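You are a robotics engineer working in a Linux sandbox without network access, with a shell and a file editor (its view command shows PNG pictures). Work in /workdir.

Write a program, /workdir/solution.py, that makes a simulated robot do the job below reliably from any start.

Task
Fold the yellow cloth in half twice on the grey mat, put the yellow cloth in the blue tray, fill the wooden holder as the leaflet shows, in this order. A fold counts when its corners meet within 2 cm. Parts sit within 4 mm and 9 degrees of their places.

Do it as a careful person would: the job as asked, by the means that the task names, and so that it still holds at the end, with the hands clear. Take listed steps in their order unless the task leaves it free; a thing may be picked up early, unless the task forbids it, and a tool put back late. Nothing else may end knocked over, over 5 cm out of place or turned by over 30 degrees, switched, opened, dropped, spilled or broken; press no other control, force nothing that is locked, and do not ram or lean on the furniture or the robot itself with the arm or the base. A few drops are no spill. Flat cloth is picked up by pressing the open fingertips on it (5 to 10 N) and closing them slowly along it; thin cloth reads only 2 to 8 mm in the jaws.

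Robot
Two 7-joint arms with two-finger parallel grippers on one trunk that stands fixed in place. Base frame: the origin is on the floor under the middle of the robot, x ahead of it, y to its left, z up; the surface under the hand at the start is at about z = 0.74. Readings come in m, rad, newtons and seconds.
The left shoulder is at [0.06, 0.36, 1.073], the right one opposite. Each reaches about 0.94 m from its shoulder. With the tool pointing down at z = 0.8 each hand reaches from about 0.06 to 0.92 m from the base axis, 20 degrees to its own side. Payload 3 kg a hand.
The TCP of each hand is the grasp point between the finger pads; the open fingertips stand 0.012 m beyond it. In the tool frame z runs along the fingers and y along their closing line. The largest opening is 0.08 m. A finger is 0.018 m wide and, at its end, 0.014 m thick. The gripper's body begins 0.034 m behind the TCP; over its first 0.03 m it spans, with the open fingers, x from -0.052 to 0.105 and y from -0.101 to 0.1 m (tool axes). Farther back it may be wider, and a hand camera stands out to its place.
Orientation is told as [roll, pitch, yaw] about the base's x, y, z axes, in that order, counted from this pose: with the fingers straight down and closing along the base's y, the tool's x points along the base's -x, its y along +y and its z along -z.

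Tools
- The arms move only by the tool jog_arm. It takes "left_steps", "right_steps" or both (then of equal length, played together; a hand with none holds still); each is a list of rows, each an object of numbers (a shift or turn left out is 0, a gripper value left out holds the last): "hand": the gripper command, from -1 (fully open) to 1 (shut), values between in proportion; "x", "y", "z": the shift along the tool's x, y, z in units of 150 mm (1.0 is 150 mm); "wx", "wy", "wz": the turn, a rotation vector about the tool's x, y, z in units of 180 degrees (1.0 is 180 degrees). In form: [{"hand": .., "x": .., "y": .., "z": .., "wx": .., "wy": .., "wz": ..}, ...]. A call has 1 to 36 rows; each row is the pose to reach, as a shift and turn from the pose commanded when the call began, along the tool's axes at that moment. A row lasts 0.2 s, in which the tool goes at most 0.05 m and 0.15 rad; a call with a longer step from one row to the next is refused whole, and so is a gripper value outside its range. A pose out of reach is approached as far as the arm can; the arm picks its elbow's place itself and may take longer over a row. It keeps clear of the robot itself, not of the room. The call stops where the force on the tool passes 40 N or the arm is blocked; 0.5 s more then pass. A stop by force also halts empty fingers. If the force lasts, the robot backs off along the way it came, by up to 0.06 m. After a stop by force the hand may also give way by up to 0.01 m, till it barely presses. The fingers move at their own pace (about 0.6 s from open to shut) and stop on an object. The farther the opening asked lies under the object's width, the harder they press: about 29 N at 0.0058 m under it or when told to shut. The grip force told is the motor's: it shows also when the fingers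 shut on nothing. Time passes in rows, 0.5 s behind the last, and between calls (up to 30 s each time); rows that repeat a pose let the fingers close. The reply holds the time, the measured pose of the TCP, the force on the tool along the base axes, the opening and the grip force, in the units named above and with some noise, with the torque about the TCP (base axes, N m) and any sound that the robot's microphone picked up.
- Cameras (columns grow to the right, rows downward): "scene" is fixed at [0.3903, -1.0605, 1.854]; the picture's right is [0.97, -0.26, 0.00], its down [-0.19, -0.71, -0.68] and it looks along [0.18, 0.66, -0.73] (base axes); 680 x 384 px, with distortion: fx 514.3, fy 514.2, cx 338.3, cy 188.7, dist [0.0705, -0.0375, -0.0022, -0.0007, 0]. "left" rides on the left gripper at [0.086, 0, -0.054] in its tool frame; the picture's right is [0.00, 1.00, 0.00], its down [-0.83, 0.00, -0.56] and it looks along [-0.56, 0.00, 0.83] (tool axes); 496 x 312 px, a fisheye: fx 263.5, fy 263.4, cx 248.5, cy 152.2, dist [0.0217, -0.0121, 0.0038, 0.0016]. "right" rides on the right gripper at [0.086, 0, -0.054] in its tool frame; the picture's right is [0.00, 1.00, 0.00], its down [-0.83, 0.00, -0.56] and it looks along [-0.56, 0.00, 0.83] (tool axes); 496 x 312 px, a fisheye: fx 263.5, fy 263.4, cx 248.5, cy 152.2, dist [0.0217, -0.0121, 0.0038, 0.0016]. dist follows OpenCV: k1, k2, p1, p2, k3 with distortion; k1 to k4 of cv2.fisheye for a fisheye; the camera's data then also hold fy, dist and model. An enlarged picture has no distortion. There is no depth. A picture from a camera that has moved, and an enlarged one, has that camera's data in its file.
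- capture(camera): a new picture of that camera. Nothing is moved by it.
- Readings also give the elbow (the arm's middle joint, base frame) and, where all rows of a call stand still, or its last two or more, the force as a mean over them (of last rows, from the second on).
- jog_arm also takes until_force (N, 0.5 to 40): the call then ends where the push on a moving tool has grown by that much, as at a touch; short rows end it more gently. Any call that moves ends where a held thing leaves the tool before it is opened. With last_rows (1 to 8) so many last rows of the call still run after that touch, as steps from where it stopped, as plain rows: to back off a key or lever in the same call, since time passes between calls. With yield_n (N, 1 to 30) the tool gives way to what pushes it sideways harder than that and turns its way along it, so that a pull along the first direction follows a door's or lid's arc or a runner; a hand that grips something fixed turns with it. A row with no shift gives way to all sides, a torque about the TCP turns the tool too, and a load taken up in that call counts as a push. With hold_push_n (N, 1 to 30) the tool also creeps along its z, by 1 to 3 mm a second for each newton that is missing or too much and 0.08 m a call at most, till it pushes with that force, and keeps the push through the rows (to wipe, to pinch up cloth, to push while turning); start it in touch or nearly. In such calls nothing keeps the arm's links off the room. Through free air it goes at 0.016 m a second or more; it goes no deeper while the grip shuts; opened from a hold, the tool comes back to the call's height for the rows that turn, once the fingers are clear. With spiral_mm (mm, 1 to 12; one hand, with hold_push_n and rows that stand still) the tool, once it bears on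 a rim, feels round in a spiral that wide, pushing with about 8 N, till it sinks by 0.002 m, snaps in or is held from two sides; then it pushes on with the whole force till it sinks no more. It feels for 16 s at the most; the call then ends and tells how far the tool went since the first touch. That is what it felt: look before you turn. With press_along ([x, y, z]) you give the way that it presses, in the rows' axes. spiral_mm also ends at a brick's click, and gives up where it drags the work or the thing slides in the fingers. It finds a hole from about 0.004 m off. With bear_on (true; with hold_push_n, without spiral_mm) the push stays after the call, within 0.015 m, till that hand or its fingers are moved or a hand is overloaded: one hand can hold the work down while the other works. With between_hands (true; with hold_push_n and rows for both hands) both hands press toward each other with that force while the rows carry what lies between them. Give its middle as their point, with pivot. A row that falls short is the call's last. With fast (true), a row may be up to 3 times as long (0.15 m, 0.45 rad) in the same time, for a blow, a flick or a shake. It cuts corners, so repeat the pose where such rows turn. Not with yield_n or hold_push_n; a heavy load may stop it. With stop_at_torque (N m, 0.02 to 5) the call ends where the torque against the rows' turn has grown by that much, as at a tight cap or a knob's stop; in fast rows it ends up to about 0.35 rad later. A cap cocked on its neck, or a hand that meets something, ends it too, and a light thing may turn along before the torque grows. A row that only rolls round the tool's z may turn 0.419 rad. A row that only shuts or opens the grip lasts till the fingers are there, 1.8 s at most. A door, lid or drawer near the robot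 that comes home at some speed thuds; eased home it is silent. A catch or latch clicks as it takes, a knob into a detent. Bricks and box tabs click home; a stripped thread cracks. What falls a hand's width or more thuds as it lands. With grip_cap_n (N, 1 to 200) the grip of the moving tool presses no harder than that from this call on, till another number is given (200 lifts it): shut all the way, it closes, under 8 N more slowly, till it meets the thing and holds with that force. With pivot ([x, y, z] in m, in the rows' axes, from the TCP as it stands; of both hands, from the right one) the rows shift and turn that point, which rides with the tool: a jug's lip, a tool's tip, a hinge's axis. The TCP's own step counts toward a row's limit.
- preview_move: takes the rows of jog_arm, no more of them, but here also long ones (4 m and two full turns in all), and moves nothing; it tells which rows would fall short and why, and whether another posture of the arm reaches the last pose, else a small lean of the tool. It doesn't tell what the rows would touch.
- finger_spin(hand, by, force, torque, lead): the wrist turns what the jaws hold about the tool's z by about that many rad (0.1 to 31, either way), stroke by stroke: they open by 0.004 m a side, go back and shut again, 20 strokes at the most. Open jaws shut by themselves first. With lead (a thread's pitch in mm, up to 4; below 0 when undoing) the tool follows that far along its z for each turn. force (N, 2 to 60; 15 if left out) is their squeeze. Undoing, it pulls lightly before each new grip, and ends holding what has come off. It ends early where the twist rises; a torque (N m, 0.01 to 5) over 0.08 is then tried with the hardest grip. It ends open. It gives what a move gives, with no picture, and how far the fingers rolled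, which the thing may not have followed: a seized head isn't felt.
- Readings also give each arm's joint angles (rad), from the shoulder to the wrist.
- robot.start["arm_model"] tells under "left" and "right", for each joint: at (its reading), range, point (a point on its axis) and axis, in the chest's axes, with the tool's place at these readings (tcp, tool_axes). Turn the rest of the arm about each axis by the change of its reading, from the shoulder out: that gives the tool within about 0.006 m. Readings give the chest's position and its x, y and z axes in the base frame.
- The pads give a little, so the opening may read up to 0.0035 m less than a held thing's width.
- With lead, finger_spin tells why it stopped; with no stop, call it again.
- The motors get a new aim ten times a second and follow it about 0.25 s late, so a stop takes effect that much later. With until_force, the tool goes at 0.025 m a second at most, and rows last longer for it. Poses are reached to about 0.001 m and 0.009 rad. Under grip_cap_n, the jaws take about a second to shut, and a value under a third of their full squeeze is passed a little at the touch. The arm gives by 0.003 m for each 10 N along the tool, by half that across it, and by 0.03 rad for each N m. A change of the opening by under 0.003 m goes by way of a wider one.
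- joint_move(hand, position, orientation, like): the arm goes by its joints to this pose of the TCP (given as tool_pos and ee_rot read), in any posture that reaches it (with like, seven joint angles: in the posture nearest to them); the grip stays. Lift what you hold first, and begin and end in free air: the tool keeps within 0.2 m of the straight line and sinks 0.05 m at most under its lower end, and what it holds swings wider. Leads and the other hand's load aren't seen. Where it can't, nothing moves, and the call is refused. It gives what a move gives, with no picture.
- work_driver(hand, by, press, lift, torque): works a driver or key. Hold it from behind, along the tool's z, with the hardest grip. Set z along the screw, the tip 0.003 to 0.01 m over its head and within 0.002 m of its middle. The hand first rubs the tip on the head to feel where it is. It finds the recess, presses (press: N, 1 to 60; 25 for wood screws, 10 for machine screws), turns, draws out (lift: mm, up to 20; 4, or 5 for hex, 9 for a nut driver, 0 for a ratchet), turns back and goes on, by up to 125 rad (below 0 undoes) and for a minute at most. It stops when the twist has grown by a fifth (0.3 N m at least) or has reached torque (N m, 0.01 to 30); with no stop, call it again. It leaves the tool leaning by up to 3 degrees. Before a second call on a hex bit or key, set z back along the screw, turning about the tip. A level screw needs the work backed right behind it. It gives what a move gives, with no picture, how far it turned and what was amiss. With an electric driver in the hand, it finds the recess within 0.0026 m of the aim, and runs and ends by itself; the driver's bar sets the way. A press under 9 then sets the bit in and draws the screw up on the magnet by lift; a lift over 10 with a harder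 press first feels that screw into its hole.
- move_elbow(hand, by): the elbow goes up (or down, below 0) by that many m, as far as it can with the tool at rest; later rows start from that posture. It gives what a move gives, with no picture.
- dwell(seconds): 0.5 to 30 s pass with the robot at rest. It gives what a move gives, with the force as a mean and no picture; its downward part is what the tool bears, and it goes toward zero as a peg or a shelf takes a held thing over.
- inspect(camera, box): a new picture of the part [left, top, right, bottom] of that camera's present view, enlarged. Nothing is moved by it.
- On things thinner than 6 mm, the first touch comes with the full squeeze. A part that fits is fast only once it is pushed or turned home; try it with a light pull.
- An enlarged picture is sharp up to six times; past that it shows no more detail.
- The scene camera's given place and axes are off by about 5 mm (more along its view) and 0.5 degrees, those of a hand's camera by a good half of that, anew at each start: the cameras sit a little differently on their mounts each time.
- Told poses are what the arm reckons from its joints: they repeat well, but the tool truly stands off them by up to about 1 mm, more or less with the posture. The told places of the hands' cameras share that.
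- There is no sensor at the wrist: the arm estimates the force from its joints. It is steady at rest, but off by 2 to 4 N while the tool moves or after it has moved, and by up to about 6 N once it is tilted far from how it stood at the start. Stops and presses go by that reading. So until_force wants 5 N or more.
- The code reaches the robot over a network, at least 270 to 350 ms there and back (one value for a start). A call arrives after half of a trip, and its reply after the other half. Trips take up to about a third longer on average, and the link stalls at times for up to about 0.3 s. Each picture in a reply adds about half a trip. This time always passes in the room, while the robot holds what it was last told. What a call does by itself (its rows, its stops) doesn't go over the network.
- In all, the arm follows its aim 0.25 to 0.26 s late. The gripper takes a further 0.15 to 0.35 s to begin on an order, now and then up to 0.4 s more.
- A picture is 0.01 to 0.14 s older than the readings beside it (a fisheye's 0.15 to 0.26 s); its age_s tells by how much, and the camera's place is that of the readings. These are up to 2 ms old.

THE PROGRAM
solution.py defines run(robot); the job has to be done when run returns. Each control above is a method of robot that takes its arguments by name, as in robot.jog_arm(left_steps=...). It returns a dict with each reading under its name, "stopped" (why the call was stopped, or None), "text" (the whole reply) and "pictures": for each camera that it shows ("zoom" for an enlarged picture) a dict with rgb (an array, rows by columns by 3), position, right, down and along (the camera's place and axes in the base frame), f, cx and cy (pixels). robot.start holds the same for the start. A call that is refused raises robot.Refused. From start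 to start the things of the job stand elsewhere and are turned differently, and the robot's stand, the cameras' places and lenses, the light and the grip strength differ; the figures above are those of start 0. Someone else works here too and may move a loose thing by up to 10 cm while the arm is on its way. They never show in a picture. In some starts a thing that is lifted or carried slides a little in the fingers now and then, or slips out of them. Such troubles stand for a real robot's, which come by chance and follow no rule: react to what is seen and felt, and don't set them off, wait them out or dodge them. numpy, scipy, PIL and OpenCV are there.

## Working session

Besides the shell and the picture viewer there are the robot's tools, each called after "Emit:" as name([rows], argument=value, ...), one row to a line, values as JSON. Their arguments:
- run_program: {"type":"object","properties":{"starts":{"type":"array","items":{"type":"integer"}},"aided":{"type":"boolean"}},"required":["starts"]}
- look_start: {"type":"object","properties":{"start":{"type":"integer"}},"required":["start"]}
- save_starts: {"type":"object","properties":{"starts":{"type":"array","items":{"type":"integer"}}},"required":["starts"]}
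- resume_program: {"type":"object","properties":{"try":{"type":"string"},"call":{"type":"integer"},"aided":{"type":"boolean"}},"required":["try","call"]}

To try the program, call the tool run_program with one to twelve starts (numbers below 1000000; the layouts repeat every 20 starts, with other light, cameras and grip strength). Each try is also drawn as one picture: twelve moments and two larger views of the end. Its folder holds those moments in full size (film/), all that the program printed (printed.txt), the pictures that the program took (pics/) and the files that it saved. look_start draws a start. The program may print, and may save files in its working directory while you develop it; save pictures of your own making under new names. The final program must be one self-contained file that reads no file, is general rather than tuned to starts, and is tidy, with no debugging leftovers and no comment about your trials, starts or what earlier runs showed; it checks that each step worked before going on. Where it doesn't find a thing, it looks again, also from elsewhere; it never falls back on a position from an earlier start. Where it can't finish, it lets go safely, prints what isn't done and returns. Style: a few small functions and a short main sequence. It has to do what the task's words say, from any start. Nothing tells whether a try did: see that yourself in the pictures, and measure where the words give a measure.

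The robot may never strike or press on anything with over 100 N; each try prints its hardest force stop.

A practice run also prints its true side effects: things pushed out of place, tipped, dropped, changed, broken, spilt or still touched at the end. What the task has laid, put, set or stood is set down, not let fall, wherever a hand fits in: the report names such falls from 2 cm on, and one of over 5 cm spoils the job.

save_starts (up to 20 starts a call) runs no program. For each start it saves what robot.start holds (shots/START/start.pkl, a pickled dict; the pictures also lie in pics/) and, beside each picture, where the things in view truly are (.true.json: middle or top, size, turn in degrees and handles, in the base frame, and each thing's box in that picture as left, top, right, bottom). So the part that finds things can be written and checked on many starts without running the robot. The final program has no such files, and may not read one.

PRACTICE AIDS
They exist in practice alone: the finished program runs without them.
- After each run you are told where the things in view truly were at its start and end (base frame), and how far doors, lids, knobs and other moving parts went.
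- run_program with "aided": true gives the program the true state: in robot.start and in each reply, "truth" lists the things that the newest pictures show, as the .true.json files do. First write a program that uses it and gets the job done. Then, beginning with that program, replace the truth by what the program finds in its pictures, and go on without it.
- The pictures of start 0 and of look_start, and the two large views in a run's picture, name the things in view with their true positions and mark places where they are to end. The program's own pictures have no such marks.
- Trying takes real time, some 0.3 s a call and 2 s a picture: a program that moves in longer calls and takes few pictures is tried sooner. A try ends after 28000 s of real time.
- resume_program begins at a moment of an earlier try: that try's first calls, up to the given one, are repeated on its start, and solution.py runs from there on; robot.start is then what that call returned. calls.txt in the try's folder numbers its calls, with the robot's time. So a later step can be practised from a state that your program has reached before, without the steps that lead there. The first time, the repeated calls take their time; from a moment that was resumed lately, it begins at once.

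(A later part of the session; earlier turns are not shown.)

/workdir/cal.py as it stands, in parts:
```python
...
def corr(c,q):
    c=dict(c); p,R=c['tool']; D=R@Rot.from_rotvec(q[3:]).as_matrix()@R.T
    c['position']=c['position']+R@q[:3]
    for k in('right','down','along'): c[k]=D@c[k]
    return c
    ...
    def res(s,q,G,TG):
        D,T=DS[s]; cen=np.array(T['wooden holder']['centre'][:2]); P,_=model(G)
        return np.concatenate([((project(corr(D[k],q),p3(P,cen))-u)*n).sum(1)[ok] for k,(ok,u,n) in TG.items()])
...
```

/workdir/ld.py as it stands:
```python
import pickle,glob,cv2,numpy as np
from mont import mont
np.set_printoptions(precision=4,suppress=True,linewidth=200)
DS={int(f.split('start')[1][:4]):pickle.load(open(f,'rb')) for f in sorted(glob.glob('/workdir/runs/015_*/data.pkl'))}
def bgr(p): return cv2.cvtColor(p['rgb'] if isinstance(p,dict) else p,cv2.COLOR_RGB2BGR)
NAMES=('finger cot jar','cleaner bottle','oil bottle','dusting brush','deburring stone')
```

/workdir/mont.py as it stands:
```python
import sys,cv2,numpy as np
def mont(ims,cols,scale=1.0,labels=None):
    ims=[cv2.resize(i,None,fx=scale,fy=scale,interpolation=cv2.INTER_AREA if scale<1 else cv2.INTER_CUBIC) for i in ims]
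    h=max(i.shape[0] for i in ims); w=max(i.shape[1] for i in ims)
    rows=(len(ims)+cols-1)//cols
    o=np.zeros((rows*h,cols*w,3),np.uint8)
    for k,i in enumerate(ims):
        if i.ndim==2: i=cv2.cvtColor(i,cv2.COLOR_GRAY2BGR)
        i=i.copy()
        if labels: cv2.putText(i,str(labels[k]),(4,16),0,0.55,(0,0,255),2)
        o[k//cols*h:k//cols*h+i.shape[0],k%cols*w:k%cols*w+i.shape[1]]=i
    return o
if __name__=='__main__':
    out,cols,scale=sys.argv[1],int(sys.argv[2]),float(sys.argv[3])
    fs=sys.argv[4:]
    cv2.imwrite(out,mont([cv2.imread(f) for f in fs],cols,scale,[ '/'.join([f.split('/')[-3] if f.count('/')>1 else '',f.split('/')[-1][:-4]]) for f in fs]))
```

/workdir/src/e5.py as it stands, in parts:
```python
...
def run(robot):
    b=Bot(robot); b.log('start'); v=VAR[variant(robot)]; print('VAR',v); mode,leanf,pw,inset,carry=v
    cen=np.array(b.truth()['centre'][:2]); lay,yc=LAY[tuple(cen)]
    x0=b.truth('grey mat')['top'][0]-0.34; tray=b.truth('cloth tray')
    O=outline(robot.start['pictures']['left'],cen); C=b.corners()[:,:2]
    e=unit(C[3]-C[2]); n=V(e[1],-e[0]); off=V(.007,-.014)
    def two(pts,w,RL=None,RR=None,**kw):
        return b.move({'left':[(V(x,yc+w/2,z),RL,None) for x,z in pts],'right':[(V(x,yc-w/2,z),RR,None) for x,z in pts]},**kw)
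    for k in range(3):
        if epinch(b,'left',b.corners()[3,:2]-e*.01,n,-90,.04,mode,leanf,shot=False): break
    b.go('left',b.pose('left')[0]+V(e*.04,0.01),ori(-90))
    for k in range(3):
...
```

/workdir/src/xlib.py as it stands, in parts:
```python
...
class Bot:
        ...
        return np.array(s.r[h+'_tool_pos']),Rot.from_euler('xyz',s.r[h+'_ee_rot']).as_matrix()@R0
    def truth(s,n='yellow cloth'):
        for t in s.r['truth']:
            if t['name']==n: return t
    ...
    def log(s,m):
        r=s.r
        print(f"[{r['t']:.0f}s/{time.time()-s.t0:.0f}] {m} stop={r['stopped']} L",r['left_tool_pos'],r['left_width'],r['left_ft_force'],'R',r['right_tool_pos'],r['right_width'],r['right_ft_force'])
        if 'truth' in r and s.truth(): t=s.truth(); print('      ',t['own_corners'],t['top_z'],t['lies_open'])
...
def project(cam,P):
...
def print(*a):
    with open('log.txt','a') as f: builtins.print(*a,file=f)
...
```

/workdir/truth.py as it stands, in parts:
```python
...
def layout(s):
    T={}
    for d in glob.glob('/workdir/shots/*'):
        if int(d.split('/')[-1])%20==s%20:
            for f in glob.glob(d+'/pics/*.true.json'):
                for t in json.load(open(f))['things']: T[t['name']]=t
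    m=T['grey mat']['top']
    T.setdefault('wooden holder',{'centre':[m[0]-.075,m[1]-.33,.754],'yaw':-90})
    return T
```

```bash
cd /workdir && sed -i 's/^G0=.*/G0=np.array([0,.052,.0255, .022,-.012,.020, .024,-.066,.015, -.026,-.066,.010, -.030,-.012,.007,.0135])/; s/^        G=least_squares.*//' cal.py && python3 cal.py >/dev/null && cat > cal2.py <<'EOF'
from cal import *
Q=pickle.load(open('Q.pkl','rb'))
def pad(g,w):
    a,t1,t2,b,c,a2=g; P=[];N=[]; u=np.linspace(-.006,.006,8); v=np.linspace(.002,.007,6)
    for s in(1,-1):
        P+=[(a,s*(w/2+t1),z) for z in u]; N+=[(0,s,0)]*8
        P+=[(x,s*(w/2+t2),b) for x in u]; N+=[(0,s,0)]*8
        P+=[(a,s*(w/2+y),c) for y in v]; N+=[(0,0,1)]*6
        P+=[(a2,s*(w/2+y),b) for y in v]; N+=[(0,0,-1)]*6
    return np.array(P),np.array(N,float)
def tg(c,q,g,rng):
    P,N=pad(g,c['w']); p,R=c['tool']; t=np.linspace(-rng,rng,81); uv=project(corr(c,q),p+(P[:,None]+N[:,None]*t[:,None])@R.T)
    im=gaussian_filter(np.minimum(c['rgb'].max(2),90).astype(float),.8)
    v=map_coordinates(im,[uv[...,1],uv[...,0]],order=3); i=np.gradient(v,axis=1).argmax(1)
    T=np.gradient(project(corr(c,q),p+P@R.T),axis=0); 
    k=0
    for n in(8,8,6,6)*2: T[k:k+n]=T[k+2]; k+=n
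    n=T[:,::-1]*[1,-1]
    return uv[np.arange(len(i)),i],n/np.linalg.norm(n,axis=1)[:,None]
def rs(c,q,g,t):
    p,R=c['tool']; return ((project(corr(c,q),p+pad(g,c['w'])[0]@R.T)-t[0])*t[1]).sum(1)/c['f']*100
g=np.array([.009,.009,.008,-.008,.009,-.009])
for rng in(.003,.002,.001):
    L=[(D[k],Q[s],tg(D[k],Q[s],g,rng)) for s,(D,T) in DS.items() for k in('openright','shutright')]
    r=least_squares(lambda g:np.concatenate([rs(c,q,g,t) for c,q,t in L]),g,loss='cauchy',f_scale=.5,x_scale=1e-3); g=r.x; print(g*1e3,np.median(abs(r.fun)))
for s,(D,T) in DS.items():
    q=Q[s].copy()
    for it in range(3):
        L=[(D[k],tg(D[k],q,g,.001)) for k in('openright',)]
        r=least_squares(lambda x:np.concatenate([rs(c,np.r_[x,q[3:]],g,t) for c,t in L]),q[:3],loss='cauchy',f_scale=.2,x_scale=1e-3); q[:3]=r.x
    print(s,np.round((q-Q[s])[:3]*1e3,2),np.median(abs(r.fun)).round(3))
EOF
python3 cal2.py
```

```text
[ 9.5825  8.1244  6.6846 -8.0201  7.9064 -5.6188] 0.5147790656650301
[ 9.6091  8.1386  6.6833 -8.0212  7.8815 -5.4936] 0.522819425701524
[ 9.6191  8.1309  6.6851 -7.9975  7.8364 -5.4152] 0.4865769803267547
1000 [-0.09 -0.76 -0.36] 0.16
1001 [ 0.03 -1.08  0.13] 0.137
1002 [-1.45  0.32  0.5 ] 0.106
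1003 [-0.05 -0.55 -0.05] 0.153
1004 [-0.81 -0.81 -1.19] 0.153
1005 [-0.38 -0.69 -0.63] 0.177
1006 [-1.55  0.64  0.7 ] 0.15
1007 [0.44 0.3  0.21] 0.097
1008 [ 1.21  0.23 -0.29] 0.187
1009 [-2.5   0.34  0.42] 0.131
1012 [-0.34 -1.05  0.37] 0.093
1019 [-0.41  0.37  0.54] 0.085
```

```bash
cd /workdir && cat > prof.py <<'EOF'
from cal import *
Q=pickle.load(open('Q.pkl','rb'))
PR={'finger cot jar':[(0,.024),(.046,.024),(.046,.025),(.058,.025)],'cleaner bottle':[(0,.019),(.072,.019),(.082,.010),(.1,.0105)],'oil bottle':[(0,.014),(.055,.014),(.062,.008),(.074,.008),(.094,.002)],'dusting brush':[(0,.009),(.048,.008),(.062,.008),(.086,.0115),(.094,.006)]}
ims=[]
for n in NAMES[:4]:
    L=[]
    for s in (1001,1005,1007,1008,1000):
        D,T=DS[s]; c0=np.r_[T[n]['centre'][:2],.74]
        for k,c in D.items():
            if k[-1] not in'01':continue
            c=corr(c,Q[s]); d=c['position']-c0; uv=project(c,np.array([c0,c0+[0,0,.1]]))
            if uv[:,0].min()>25 and uv[:,0].max()<470 and uv[:,1].max()<215 and uv[:,1].min()>10: L.append((abs(np.hypot(*d[:2])-.19),s,k,c,c0))
    L.sort(key=lambda a:a[0])
    for _,s,k,c,c0 in L[:2]+[l for l in L if l[2]==n+'0'][:2]:
        d=c['position']-c0-[0,0,.05]; d/=np.linalg.norm(d); r=np.cross([0,0,1],d); r/=np.linalg.norm(r); u=np.cross(d,r)
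        v=dict(position=c['position'],right=r,down=-u,along=-d,f=np.linalg.norm(c['position']-c0-[0,0,.05])/.00028,cx=110,cy=200)
        gx,gy=np.meshgrid(np.arange(220)-110.,np.arange(420)-200.)
        uv=project(c,c['position']+gx[...,None]*r-gy[...,None]*u-d*v['f']).astype(np.float32)
        im=cv2.remap(bgr(c),uv[...,0],uv[...,1],cv2.INTER_CUBIC); im=(255*(im/255)**.7).astype(np.uint8)
        a=np.linspace(0,2*np.pi,25)
        for z,rad in PR[n]:
            for p in project(v,c0+np.c_[rad*np.cos(a),rad*np.sin(a),a*0+z]): cv2.circle(im,tuple(p.round().astype(int)),1,(255,0,255),-1)
        ims.append(im)
cv2.imwrite('v/a.png',mont(ims,8,1))
EOF
python3 prof.py
```

```text
(no output)
```

View /workdir/v/a.png

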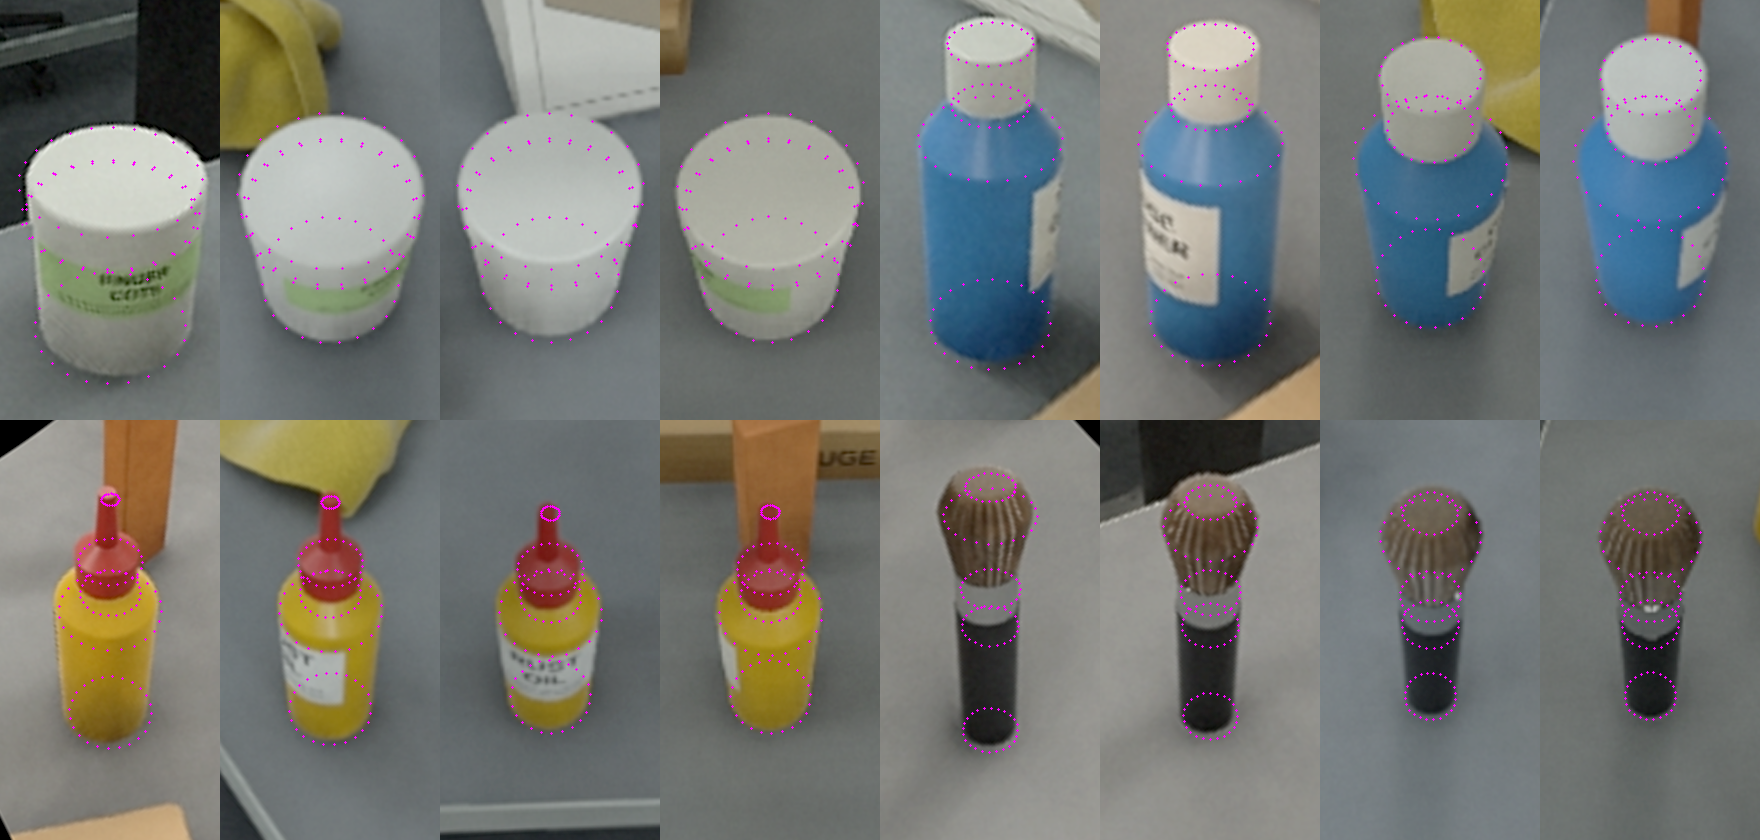

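```bash
cd /workdir
cat > col.py <<'EOF'
from cal import *
Q=pickle.load(open('Q.pkl','rb'))
def bal(c):
    im=cv2.GaussianBlur(c['rgb'].astype(np.float32),(0,0),.7)+1; px=im[:215].reshape(-1,3)
    g=px[(px.min(1)>.72*px.max(1))&(px.max(1)>50)]
    return cv2.cvtColor(im/np.median(g,0),cv2.COLOR_RGB2HSV)
S={}
for s,(D,T) in DS.items():
    x0=T['grey mat']['top'][0]-.34
    def put(name,k,P):
        c=corr(D[k],Q[s]) if k[-1]!='l' else D[k]; uv=project(c,np.array([P]))[0].round().astype(int)
        if 0<=uv[0]<496 and 0<=uv[1]<215: S.setdefault(name,[]).append(bal(c)[uv[1],uv[0]])
    for n,zs in zip(NAMES,([.008,.027,.058],[.01,.076,.1],[.008,.06,.07],[.03,.06,.08,.094],[.03,.075])):
        r={'f':.024,'c':.016,'o':.01}.get(n[0],.008)
        for z in zs:
            for k in(n+'0',n+'1','s1r','s2r'):
                c=np.array(T[n]['centre'][:2]); d=D[k]['position'][:2]-c; d*=r/np.linalg.norm(d)*(z<T[n]['size'][2]-.001)
                put(f'{n} {z}',k,np.r_[c+d,.74+z])
    h=np.array(T['wooden holder']['centre'])
    for k in('holder0','holder1','s1r','s2r'):
        put('wood',k,h+[-.04,.02,.014]); put('wood2',k,h+[.04,.02,.014]); put('pocket',k,h+[0,.052,.014]); put('side',k,h+[-.055,.08,0])
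    for k in('s1l','s2l','s1r'):
        for d in([0,0,0],[-.04,.03,0],[-.04,-.02,0]): put('cloth',k,np.array(T['yellow cloth']['centre'])+d)
        put('tray',k,np.array(T['cloth tray']['top'])); put('floor',k,[x0-.03,.1,.74]); put('mat',k,[x0+.015,.25,.74]); put('mat2',k,[x0+.3,.6,.74])
for n,v in S.items():
    v=np.array(v); v[:,0]=(v[:,0]+60)%360-60; print(f'{n:24s}',len(v),*[np.round(np.percentile(v[:,i],[5,50,95]),[0,2,2][i]) for i in range(3)])
EOF
python3 col.py; sed -i "s/for k in('openright','shutright')/for k in('openright',)/" cal2.py; python3 cal2.py
```

```text
finger cot jar 0.008     45 [30. 35. 43.] [0.07 0.09 0.12] [0.93 1.27 1.46]
finger cot jar 0.027     43 [31. 40. 79.] [0.08 0.11 0.3 ] [1.08 1.45 1.66]
finger cot jar 0.058     42 [28. 33. 36.] [0.08 0.1  0.11] [1.8  2.04 2.25]
cleaner bottle 0.01      45 [208. 209. 214.] [0.65 0.73 0.82] [0.75 1.1  1.47]
cleaner bottle 0.076     43 [209. 210. 212.] [0.57 0.66 0.72] [1.19 1.54 1.98]
cleaner bottle 0.1       41 [31. 34. 40.] [0.09 0.1  0.11] [1.53 1.96 2.3 ]
oil bottle 0.008         45 [38. 42. 43.] [0.65 0.9  0.93] [1.04 1.28 1.47]
oil bottle 0.06          42 [40. 42. 43.] [0.71 0.84 0.9 ] [1.48 1.81 2.04]
oil bottle 0.07          42 [14. 29. 41.] [0.74 0.82 0.9 ] [1.18 1.52 1.84]
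dusting brush 0.03       47 [104. 212. 259.] [0.02 0.11 0.21] [0.12 0.19 0.3 ]
dusting brush 0.06       47 [ 44. 205. 243.] [0.01 0.04 0.08] [0.61 0.74 0.87]
dusting brush 0.08       45 [23. 27. 30.] [0.18 0.24 0.35] [0.62 0.77 0.99]
dusting brush 0.094      44 [26. 29. 31.] [0.32 0.4  0.47] [0.65 0.85 0.97]
deburring stone 0.03     44 [21. 24. 25.] [0.69 0.76 0.82] [0.94 1.26 1.57]
deburring stone 0.075    43 [23. 24. 25.] [0.66 0.7  0.75] [1.44 1.66 1.82]
wood                     36 [31. 32. 32.] [0.43 0.48 0.51] [1.46 1.59 1.68]
wood2                    26 [31. 32. 33.] [0.45 0.46 0.47] [1.58 1.65 1.76]
pocket                   30 [27. 30. 33.] [0.57 0.64 0.69] [0.49 0.66 0.89]
side                     39 [29. 31. 33.] [0.23 0.58 0.65] [0.78 0.96 1.33]
cloth                    85 [44. 45. 46.] [0.6  0.69 0.79] [1.13 1.64 2.12]
tray                     12 [215. 217. 218.] [0.49 0.57 0.61] [1.4  1.58 1.78]
floor                    36 [171. 208. 230.] [0.04 0.08 0.14] [0.22 0.34 0.55]
mat                      36 [-49.  84. 283.] [0.   0.01 0.05] [1.03 1.14 1.67]
mat2                     7 [ 61. 209. 242.] [0.   0.02 0.02] [1.1  1.14 1.26]
[-10.437   21.315   10.9744  -3.8921  24.2897 -13.6224] 0.48480566176222895
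[-12.917   21.2569  10.2763  -4.5272  25.1042 -12.3359] 0.5181467448655521
[-16.6961  22.9426  10.2394  -4.4813  27.8054 -12.4051] 0.41239270751256735
1000 [ 0.96 -0.9  -0.64] 0.484
1001 [ 1.   -1.01 -0.16] 0.357
1002 [0.07 0.   0.3 ] 0.125
1003 [ 1.37 -0.54 -0.39] 0.165
1004 [ 3.21  0.54 -2.93] 0.224
1005 [ 0.59 -0.44 -0.89] 0.155
1006 [-0.5   0.49 -0.01] 0.284
1007 [1.71 0.2  0.11] 0.246
1008 [ 2.64  0.01 -0.5 ] 0.232
1009 [-0.9   0.29  0.39] 0.278
1012 [ 1.49 -1.08  0.2 ] 0.347
1019 [-1.29  0.26  0.66] 0.361
```

```bash
cd /workdir && cat > src/a_base.py <<'EOF'
"""Folds the yellow cloth twice, lays it in the blue tray and fills the wooden holder.

Lengths are in metres and angles in degrees, in the base frame.
A hand pose is (x, y, z, yaw, lean_x, lean_y, opening); the lean is the way the fingers point.
A thing's place is (x, y, z, yaw, tip, spin): its middle, and turns about its z, y and z.
"""
import itertools

import cv2
import numpy as np
from scipy.spatial.transform import Rotation

MAT = 0.74
TIPS = 0.012
HANDS = ("left", "right")
SIDE = {"left": 1, "right": -1}
FINGERS_DOWN = np.diag([-1.0, 1.0, -1.0])


class Trouble(Exception):
    """A step did not work."""


# ---------------------------------------------------------------- geometry

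def vec(*parts):
    return np.hstack(parts).astype(float)


def norm(v):
    return np.linalg.norm(v, axis=-1)


def unit(v):
    return v / (norm(v)[..., None] + 1e-12)


def way(angle):
    return np.stack([np.cos(np.radians(angle)), np.sin(np.radians(angle))], -1)


def bearing(v):
    return np.degrees(np.arctan2(v[..., 1], v[..., 0]))


def wrap(angle, near=0.0, period=360.0):
    return near + (angle - near + period / 2) % period - period / 2


def grid(*axes):
    return np.stack(np.meshgrid(*axes, indexing="ij"), -1).reshape(-1, len(axes)).astype(float)


def leaning(lean):
    return Rotation.from_rotvec(np.radians([lean[1], -lean[0], 0])).as_matrix()


def tool_axes(pose):
    return leaning(pose[4:6]) @ Rotation.from_euler("z", pose[3], degrees=True).as_matrix() @ FINGERS_DOWN


def moved(pose, by=(0, 0), up=0.0, z=None, opening=None):
    """A copy of a pose, shifted, set to a height or given another opening."""
    pose = np.array(pose, float)
    pose[:2] += by
    pose[2] = pose[2] + up if z is None else z
    if opening is not None:
        pose[6] = opening
    return pose


def placed(points, places):
    """A thing's own points in the base frame, for one place or for many."""
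    places = np.asarray(places, float)
    axes = Rotation.from_euler("ZYZ", places[..., 3:6], degrees=True).as_matrix()
    return places[..., None, :3] + points @ np.swapaxes(axes, -1, -2)


def turned(*profile):
    """Points on the rims of a round solid, from its (height, radius) pairs."""
    return np.array([vec(r * way(a), z) for z, r in profile for a in range(0, 360, 20)])


def block(x, y, z):
    return grid([-x / 2, x / 2], [-y / 2, y / 2], [-z / 2, z / 2])


# ---------------------------------------------------------------- the things of the job

class Thing:
    """A rigid thing: the convex solids it shows, by colour, and the place where it was last seen."""

    def __init__(self, name, height, radius, solids, **facts):
        self.name, self.height, self.radius = name, height, radius
        self.solids = [(tone, points - vec(0, 0, height / 2)) for tone, points in solids]
        self.place = self.label = self.period = self.facing = None
        self.seated = False
        self.__dict__.update(facts)


def make_parts():
    """The parts in the leaflet's order. A pocket is (x, y) on the holder, a label (colour, low, high, arc)."""
    return [
        Thing("oil bottle", 0.094, 0.0135,
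              [("yellow", turned((0, 0.0135), (0.058, 0.0135), (0.066, 0.008))),
               ("red", turned((0.066, 0.008), (0.074, 0.008)))],
              pocket=(0.024, -0.066), grip=0.064, grip_width=0.027, label=("yellow", 0.024, 0.043, 140)),
        Thing("cleaner bottle", 0.1, 0.0185,
              [("blue", turned((0, 0.0185), (0.072, 0.0185), (0.083, 0.0105))),
               ("white", turned((0.083, 0.0105), (0.1, 0.0105)))],
              pocket=(0.022, -0.012), grip=0.071, grip_width=0.037, label=("blue", 0.030, 0.058, 130)),
        Thing("finger cot jar", 0.058, 0.025,
              [("white", turned((0, 0.024), (0.058, 0.025))), ("white", turned((0.058, 0.0248)))],
              pocket=(0.0, 0.052), grip=0.05, grip_width=0.05, label=("green", 0.021, 0.032, 130)),
        Thing("dusting brush", 0.094, 0.0115,
              [("black", turned((0, 0.0085), (0.053, 0.0085))),
               ("brown", turned((0.066, 0.008), (0.086, 0.0115), (0.094, 0.008)))],
              pocket=(-0.026, -0.066), grip=0.064, grip_width=0.02),
        Thing("deburring stone", 0.075, 0.0135,
              [("orange", block(0.0115, 0.0245, 0.075) + vec(0, 0, 0.0375))],
              pocket=(-0.030, -0.012), grip=0.062, grip_width=0.025, period=180),
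    ]


def make_furniture():
    holder = Thing("wooden holder", 0.028, 0.11, [("wood", block(0.11, 0.19, 0.028) + vec(0, 0, 0.014))], period=360)
    tray = Thing("blue tray", 0.028, 0.15, [("blue", block(0.213, 0.213, 0.028) + vec(0, 0, 0.014))], period=90)
    sheet = np.array([(x, y, z) for x, z in ((-0.096, 0), (0, 0.265)) for y in (-0.21, 0.21)])
    return holder, tray, Thing("leaflet", 0.265, 0.23, [("white", sheet)], period=360)


EOF
cat > src/b_view.py <<'EOF'
# ---------------------------------------------------------------- pictures

def ramp(x, zero, one):
    return np.clip((x - zero) / (one - zero), 0, 1).astype(np.float32)


def tones(rgb):
    """Maps from 0 to 1 for the colours of the job, balanced against the grey of the mat."""
    image = cv2.GaussianBlur(rgb.astype(np.float32), (0, 0), 0.6) + 1
    upper = image[:len(image) * 2 // 3].reshape(-1, 3)
    grey = upper[(upper.min(1) > 0.72 * upper.max(1)) & (upper.max(1) > 50)]
    image /= np.median(grey if len(grey) > 500 else image[-8:].reshape(-1, 3), 0)
    hue, sat, val = cv2.split(cv2.cvtColor(image, cv2.COLOR_RGB2HSV))
    hue = (hue + 60) % 360 - 60

    def band(low, high, soft):
        return ramp(hue, low - soft, low) * ramp(hue, high + soft, high) * ramp(val, 0.15, 0.35)

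    return {"yellow": band(40, 62, 4) * ramp(sat, 0.2, 0.6), "blue": band(195, 235, 10) * ramp(sat, 0.2, 0.55),
            "red": band(-20, 10, 12) * ramp(sat, 0.2, 0.6), "orange": band(14, 26, 4) * ramp(sat, 0.25, 0.65),
            "wood": band(27, 37, 4) * ramp(sat, 0.15, 0.42), "green": band(65, 130, 15) * ramp(sat, 0.1, 0.22),
            "brown": band(15, 38, 8) * ramp(sat, 0.06, 0.26) * ramp(val, 1.45, 1.1),
            "white": ramp(val, 0.9, 1.9) * ramp(sat, 0.45, 0.3),
            "black": ramp(val, 0.7, 0.25) * ramp(sat * val, 0.25, 0.1),
            "grey": ramp(sat, 0.3, 0.15) * ramp(val, 0.3, 0.55), "light": np.log(image[..., 0])}


class View:
    """A picture of a hand camera, with the camera's place set right by its measured offset on the mount."""

    def __init__(self, picture, pose, mount):
        self.lens = picture
        self.tcp, self.tool, self.opening = pose[:3], tool_axes(pose), pose[6]
        self.eye = picture["position"] + self.tool @ mount
        self.axes = np.array([picture[k] for k in ("right", "down", "along")])
        self.tones = tones(picture["rgb"])
        self.tones["clear"] = np.ones(picture["rgb"].shape[:2], np.float32)
        for side in (1, -1):
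            finger = [(x, side * (self.opening / 2 + y), z) for x in (-0.012, 0.012) for y, z in
                      ((-0.003, 0.013), (0.016, 0.013), (-0.003, -0.01), (0.012, -0.034), (0.04, -0.034))]
            self.cover(self.tcp + finger @ self.tool.T)
        for y in np.arange(-0.1, 0.09, 0.02):
            self.cover(self.tcp + grid([-0.03, 0.03], [y, y + 0.021], [-0.03]) @ self.tool.T)

    def cover(self, solid):
        """Marks the pixels that a convex solid hides."""
        cv2.fillConvexPoly(self.tones["clear"], cv2.convexHull(self.pixels(solid).round().astype(np.int32)), 0)

    def pixels(self, points):
        lens, local = self.lens, (points - self.eye) @ self.axes.T
        off = np.hypot(local[..., 0], local[..., 1]) + 1e-9
        angle = np.arctan2(off, local[..., 2])
        scale = angle * np.polyval(vec(lens["dist"][::-1], 1), np.minimum(angle, 1.4) ** 2) / off
        return local[..., :2] * scale[..., None] * (lens["f"], lens["fy"]) + (lens["cx"], lens["cy"])

    def read(self, tone, pixels):
        flat = np.float32(pixels).reshape(-1, 2)
        rows = np.resize(flat, (len(flat) // 256 + 1, 256, 2))
        return cv2.remap(self.tones[tone], rows, None, cv2.INTER_LINEAR).ravel()[:len(flat)].reshape(pixels.shape[:-1])

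    def at(self, tone, points):
        return self.read(tone, self.pixels(points))


def mount_offset(view):
    """How far the camera sits off its told place, in tool axes, from the edges of the black finger pads."""
    half, long, short = view.opening / 2, np.linspace(-0.005, 0.006, 8), np.linspace(0.002, 0.006, 5)
    edges = np.vstack([grid([0.0096], [half + 0.0081], long, [0], [1], [0]),
                       grid(long + 0.002, [half + 0.0067], [-0.008], [0], [1], [0]),
                       grid([0.0096], half + short, [0.0078], [0], [0], [1]),
                       grid([-0.0054], half + short, [-0.008], [0], [0], [-1])])
    edges = np.vstack([edges, edges * (1, -1, 1, 1, -1, 1)])
    view.tones["pad"] = ramp(view.lens["rgb"].max(2).astype(float), 95, 25)

    def score(offsets, gap):
        points = edges[:, :3] - offsets[:, None]
        inner, outer = (view.at("pad", view.tcp + (points + k * edges[:, 3:]) @ view.tool.T) for k in (-gap, gap))
        return (inner - outer).mean(1)

    span = np.arange(-0.012, 0.0121, 0.0015)
    return best_fit(score, grid(span, span, span), np.eye(3) * 0.001, 0.002, 0.0004)[0]


def best_fit(score, guesses, steps, gap, fine_gap):
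    """Climbs from the best guesses by ever smaller steps; score(candidates, gap) compares across edges."""
    moves = grid(*[[0, -1, 1]] * len(steps)) @ steps
    found = []
    for best in guesses[np.argsort(-score(guesses, gap))[:3]]:
        for scale in 0.7 ** np.arange(11):
            trials = best + moves * scale
            best = trials[score(trials, max(gap * scale, fine_gap)).argmax()]
        found.append((best, score(best[None], max(gap / 2, fine_gap))[0]))
    return max(found, key=lambda pair: pair[1])


def outline_contrast(view, tone, solids, gap):
    """Sum of how much more of a colour lies just inside each solid's outline than just outside, and its weight."""
    corners = view.pixels(solids)
    hull = np.take_along_axis(corners, (corners @ way(np.arange(0, 360, 15)).T).argmax(1)[..., None], 1)
    sides = np.roll(hull, -1, 1) - hull
    reach = np.maximum(gap * view.lens["f"] / norm(solids.mean(1) - view.eye), 0.8)
    outward = (unit(sides)[..., ::-1] * (1, -1) * reach[:, None, None])[:, :, None]
    count = 4 if solids.shape[1] > 8 else 12
    points = hull[:, :, None] + sides[:, :, None] * ((np.arange(count) + 0.5) / count)[:, None]
    weight = norm(sides)[..., None] / count / (norm(sides).sum(1)[:, None, None] + 1e-6)
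    weight = weight * view.read("clear", points - outward) * view.read("clear", points + outward)
    contrast = view.read(tone, points - outward) - view.read(tone, points + outward)
    return (weight * contrast).sum((1, 2)), weight.sum((1, 2))


def likeness(views, thing, places, gap):
    """How well the pictures show the thing at each of these places, from 0 to 1."""
    marks = []
    for tone, points in thing.solids:
        total, weight = np.sum([outline_contrast(view, tone, placed(points, places), gap) for view in views], 0)
        marks.append(np.maximum(total / (weight + 0.2), 1e-3))
    return np.exp(np.mean(np.log(marks), 0))


def search(views, thing, middle, span, lying=False):
    """The best place for a thing that stands or lies on the mat within span (x, y) of middle, and its likeness."""
    step = 0.005 if thing.radius < 0.05 else 0.016
    period = 360 if lying else thing.period
    yaws = [0] if period is None else np.arange(-180, 180, 20) if lying else np.linspace(-1, 1, 9) * (90 if period == 180 else 40)
    spots = grid(*(m + np.arange(-s, s + 1e-6, step) for m, s in zip(middle, span)))
    height = (0.006 if thing.period else thing.radius) if lying else thing.height / 2
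    places = np.vstack([np.c_[spots, np.tile((MAT + height, yaw, 90 * lying, 0), (len(spots), 1))] for yaw in yaws])
    hint = np.prod([sum(view.at(tone, placed(0.6 * points[::1 + len(points) // 9] + 0.4 * points.mean(0), places)).mean(1)
                        for view in views) + 1e-3 for tone, points in thing.solids], 0)
    steps = np.diag([step, step, 0, 8, 0, 0])[[0, 1, 3][:2 + (period is not None)]] * 0.7
    return best_fit(lambda trials, gap: likeness(views, thing, trials, gap),
                    places[np.argsort(-hint)[:2500]], steps, step, 0.0007)


EOF
cat > t1.py <<'EOF'
from ld import *
import time
exec(open('src/a_base.py').read()+open('src/b_view.py').read())
Q=pickle.load(open('Q.pkl','rb'))
def topose(c):
    p,R=c['tool']; z=R[:,2]; lean=unit(z[:2])*np.degrees(np.arccos(np.clip(-z[2],-1,1))); F=leaning(lean).T@R@FINGERS_DOWN
    return vec(p,bearing(F[:2,0]),lean,c['w'])
def views(s):
    D,T=DS[s]; m={k:mount_offset(View(D[k],topose(D[k]),np.zeros(3))) for k in('s1l','s2l','s1r','s2r')}
    return m,{k:View(c,topose(c),(m['s1l']+m['s2l'])/2 if k[-1]=='l' else (m['s1r']+m['s2r'])/2) for k,c in D.items() if 'dist' in c}
if __name__=='__main__':
  for s,(D,T) in DS.items():
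    t=time.time(); m,W=views(s); S=[W[k] for k in m]
    print(s,'mount',*[np.round(v*1e3,1) for v in m.values()],np.round(Q[s][:3]*1e3,1))
    o=''
    for p in make_parts():
        c=np.array(T[p.name]['centre'][:2]); q,sc=search(S,p,(.66,-.25),(.28,.38)); o+=f'| {p.name[:3]} {norm(q[:2]-c)*1e3:.0f} {sc:.2f}'
        for j in '01':
            q,sc=search([W[p.name+j]],p,c,(.12,.12)); o+=f' {np.round((q[:2]-c)*1e3,1)} {sc:.2f}'
        if p.period: o+=f' {wrap(q[3]-T[p.name]["yaw"]-90,0,180):.1f}'
    print('  ',o); o=''
    for p,n,mid,sp in zip(make_furniture(),('wooden holder','cloth tray','leaflet'),((.72,-.25),(.72,.35),(1.,-.25)),((.25,.25),(.3,.3),(.2,.25))):
        q,sc=search(S,p,mid,sp); c=np.array((T[n].get('centre') or T[n]['top'])[:2]); o+=f'| {n} {np.round((q[:2]-c)*1e3,1)} {wrap(q[3]-T[n]["yaw"]-90,0,p.period):.1f} {sc:.2f}'
    print('  ',o,round(time.time()-t,1))
EOF
python3 t1.py | sed 's/\[ */[/g; s/  */ /g'
```

```text
1000 mount [1.5 -1.6 -0.5] [1.3 -1. -0.9] [-4.2 -1. -0.7] [-4.3 -0.4 -1. ] [-4.2 -0.3 0.1]
 | oil 1 0.59 [0.8 0.1] 0.66 [1.2 1.3] 0.71| cle 1 0.58 [0.2 -0.3] 0.62 [-0.8 -0.7] 0.56| fin 1 0.55 [-1.1 0.1] 0.64 [0.8 0.1] 0.61| dus 0 0.59 [1.5 1.3] 0.63 [0.2 0.6] 0.58| deb 1 0.80 [-0.2 -0.7] 0.82 [1.2 -0.1] 0.83 -0.8
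 | wooden holder [-0.3 0.7] 0.0 0.94| cloth tray [0. 3.5] -0.1 0.92| leaflet [17.2 -73.3] 0.1 0.57 12.0
1001 mount [2.8 2.4 -8.7] [2.5 3. -8. ] [1.4 1.7 -2.2] [1.5 2.5 -2.2] [1.5 2.4 -2.1]
 | oil 2 0.50 [1.7 0.4] 0.61 [0.8 1.7] 0.67| cle 1 0.57 [0.6 0.8] 0.65 [0.9 0.3] 0.66| fin 1 0.41 [1. 0.] 0.53 [0.7 -0.4] 0.64| dus 0 0.60 [0.3 1.1] 0.64 [0.2 -0.2] 0.56| deb 1 0.78 [-0. -0.2] 0.83 [0.6 0.2] 0.83 0.9
 | wooden holder [0.4 -0.7] 0.0 0.94| cloth tray [1.8 2.5] 0.7 0.76| leaflet [25.6 -76.9] 0.3 0.42 10.1
1002 mount [-4.7 -1.5 1.1] [-3.9 -1.7 1. ] [-2.1 -0.2 -1.4] [-2.4 -0.9 -1.4] [-0.9 -0.1 -1.5]
 | oil 2 0.34 [1.2 0.2] 0.61 [0.6 3.8] 0.67| cle 1 0.55 [-1.3 2.6] 0.47 [-0.1 0.3] 0.50| fin 1 0.50 [-0.2 1.3] 0.58 [0.1 2.5] 0.51| dus 1 0.58 [0.1 1. ] 0.57 [1.4 0.3] 0.59| deb 0 0.65 [0.5 0.4] 0.83 [0.4 1.7] 0.82 -3.2
 | wooden holder [1.8 -0.8] -0.2 0.85| cloth tray [4.2 0.8] -0.2 0.78| leaflet [12.8 10.5] 2.0 0.33 10.5
1003 mount [1.2 -0.6 -5.8] [0.9 -0.8 -6. ] [2.9 0.5 -0.8] [3.3 0.1 -1.1] [3. 1.1 -0.7]
 | oil 1 0.45 [1.3 0.4] 0.71 [0.4 1.5] 0.63| cle 2 0.54 [0.7 -0.8] 0.60 [0.8 -0.7] 0.49| fin 1 0.40 [-0.4 -0.4] 0.64 [0.9 -0.6] 0.61| dus 1 0.46 [1.1 0. ] 0.62 [1.4 -0.7] 0.49| deb 1 0.73 [0.4 0.1] 0.83 [1.2 0.4] 0.82 -0.5
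 | wooden holder [2.4 -4.4] 0.0 0.87| cloth tray [3.5 -0.2] -0.6 0.80| leaflet [14.8 2.9] 2.1 0.42 10.6
1004 mount [-0.6 2. 3.6] [-0.4 1.5 3.7] [0.5 -0.7 -2.8] [0.9 -0.8 -2.7] [1.6 0.7 -1.4]
 | oil 1 0.46 [2.6 -0.8] 0.71 [0.2 3. ] 0.63| cle 0 0.43 [0.5 1.2] 0.59 [1.6 -0.9] 0.55| fin 4 0.22 [1.3 -0.2] 0.58 [0.5 1.8] 0.64| dus 3 0.33 [1.2 2.8] 0.61 [2.6 -1. ] 0.50| deb 0 0.64 [0.9 -0.6] 0.83 [0.4 1.9] 0.83 0.1
 | wooden holder [2.8 -0.2] 0.1 0.88| cloth tray [4.6 3.3] -0.6 0.83| leaflet [11.5 5.5] 0.9 0.41 11.7
1005 mount [1.5 2.2 -2.7] [1.1 2. -3.1] [1. 2.8 -0. ] [1.2 3. -0.2] [1.2 2.8 0.4]
 | oil 4 0.45 [2. -1.] 0.70 [0.3 1.7] 0.71| cle 3 0.59 [0.8 0.8] 0.60 [1.2 -0.6] 0.62| fin 3 0.50 [0.6 -0.3] 0.63 [0.6 1.5] 0.59| dus 3 0.53 [0.7 1.4] 0.63 [1.5 -0.7] 0.62| deb 4 0.65 [2. -0.9] 0.83 [1. 1.3] 0.83 -1.7
 | wooden holder [2. -4.1] -0.1 0.93| cloth tray [5.4 -2.4] -0.2 0.79| leaflet [22.9 -11.8] -4.5 0.42 11.2
1006 mount [2.3 -0.2 -3. ] [1.4 0.6 -3.7] [0.9 -0. -7.2] [1.3 -0.4 -7.8] [2.9 -1.3 -7.1]
 | oil 3 0.52 [1.7 0.7] 0.70 [-1. 2.5] 0.65| cle 3 0.61 [-1.6 1.2] 0.53 [-0.7 1.1] 0.62| fin 2 0.58 [0.5 0.4] 0.63 [-0.9 1. ] 0.57| dus 2 0.63 [-0.5 1.9] 0.64 [1. 0.9] 0.60| deb 3 0.75 [1.2 0.7] 0.81 [-0.9 1.2] 0.83 -1.0
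 | wooden holder [-3.4 -0.6] 0.2 0.91| cloth tray [-0.2 2.1] -0.2 0.91| leaflet [1.9 -39.1] -0.3 0.62 10.9
1007 mount [-0.9 -0.6 -1.7] [-1.3 -0.2 -2.1] [-1.4 1.7 1.2] [-2.4 2.3 0.7] [-2.1 1.1 0.9]
 | oil 1 0.64 [0.6 0.5] 0.71 [-0.7 3.1] 0.66| cle 1 0.60 [0.2 2.4] 0.53 [0.1 0. ] 0.44| fin 1 0.62 [-0.4 0.5] 0.61 [0. 1.5] 0.53| dus 0 0.67 [-0.2 1.6] 0.63 [0.2 -0.3] 0.51| deb 0 0.77 [0. 0.4] 0.83 [-0.3 1.4] 0.83 -0.2
 | wooden holder [0.3 -0.5] -0.1 0.87| cloth tray [2.3 4.3] 0.8 0.88| leaflet [19.2 6.9] 4.0 0.43 10.3
1008 mount [1. -0.1 -0.8] [0.9 -0.4 -1.2] [-3.5 -1.3 -0.2] [-3.4 -1.8 -0.5] [-5.2 -1.8 -0.5]
 | oil 3 0.39 [2. -0.3] 0.60 [-1.3 2.1] 0.65| cle 3 0.46 [-0.5 -1.2] 0.59 [1.3 -1.2] 0.50| fin 2 0.46 [0.7 -0.9] 0.58 [-1.4 -0.6] 0.60| dus 1 0.55 [-1.4 0.6] 0.61 [1.4 -0.1] 0.57| deb 1 0.70 [1.2 0.2] 0.83 [-0.8 0.7] 0.83 -1.0
 | wooden holder [1.3 -2.8] -0.0 0.77| cloth tray [3.7 -1.8] -0.6 0.77| leaflet [19.1 5.8] 4.7 0.35 10.8
1009 mount [-3.9 -3.6 1.9] [-4. -3.6 2.1] [-0.3 0.9 2.3] [0.1 1.1 2.1] [2.7 0.1 2.8]
 | oil 2 0.51 [1.9 -0.7] 0.61 [-0.3 2.2] 0.66| cle 0 0.59 [-0.2 1.3] 0.62 [1.8 -0.6] 0.63| fin 1 0.55 [-0.1 -0.3] 0.62 [-0.8 1. ] 0.58| dus 1 0.59 [1.1 2.5] 0.56 [2.2 0.2] 0.53| deb 0 0.75 [0.6 0.2] 0.83 [-0.6 2.3] 0.83 2.8
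 | wooden holder [1.5 -1.6] 0.1 0.93| cloth tray [0.5 -0.6] 0.2 0.84| leaflet [16.2 -5.3] -2.4 0.53 10.8
1012 mount [-2.7 0.8 2.7] [-2.5 0.9 2.2] [-2.2 1.2 -2.5] [-1.7 1.9 -2.1] [-1.3 1.9 -2. ]
 | oil 5 0.39 [1.7 -0.8] 0.64 [0.9 0.2] 0.66| cle 4 0.39 [0.4 -2.1] 0.50 [-0. -1.7] 0.53| fin 6 0.45 [-1.8 -1.1] 0.64 [-0.1 -1.7] 0.63| dus 3 0.53 [0.7 -0.4] 0.63 [0.5 -0.9] 0.57| deb 5 0.43 [-1.1 -1.3] 0.83 [0.1 -1.3] 0.83 2.2
 | wooden holder [6. -0.7] 0.3 0.72| cloth tray [4.9 0.7] 0.7 0.83| leaflet [2.9 7.9] 1.0 0.44 10.6
1019 mount [2.4 1.6 -1.8] [1.7 0.3 -2.2] [-0.4 1.9 3.2] [-0.5 1.5 3.2] [-0.6 1. 2. ]
 | oil 3 0.45 [2.3 -0.7] 0.66 [-0.4 2.7] 0.68| cle 2 0.59 [-0.3 1.9] 0.52 [1.1 -0.5] 0.59| fin 2 0.53 [1. -0.9] 0.59 [-0.2 1.2] 0.59| dus 2 0.46 [0.5 1.3] 0.61 [2. -1.] 0.52| deb 3 0.48 [0.8 -1.8] 0.83 [0. 0.3] 0.83 -0.1
 | wooden holder [-0. -2.6] -0.1 0.94| cloth tray [0.7 0.8] -0.3 0.90| leaflet [12.4 -4.8] -1.7 0.64 10.2
```

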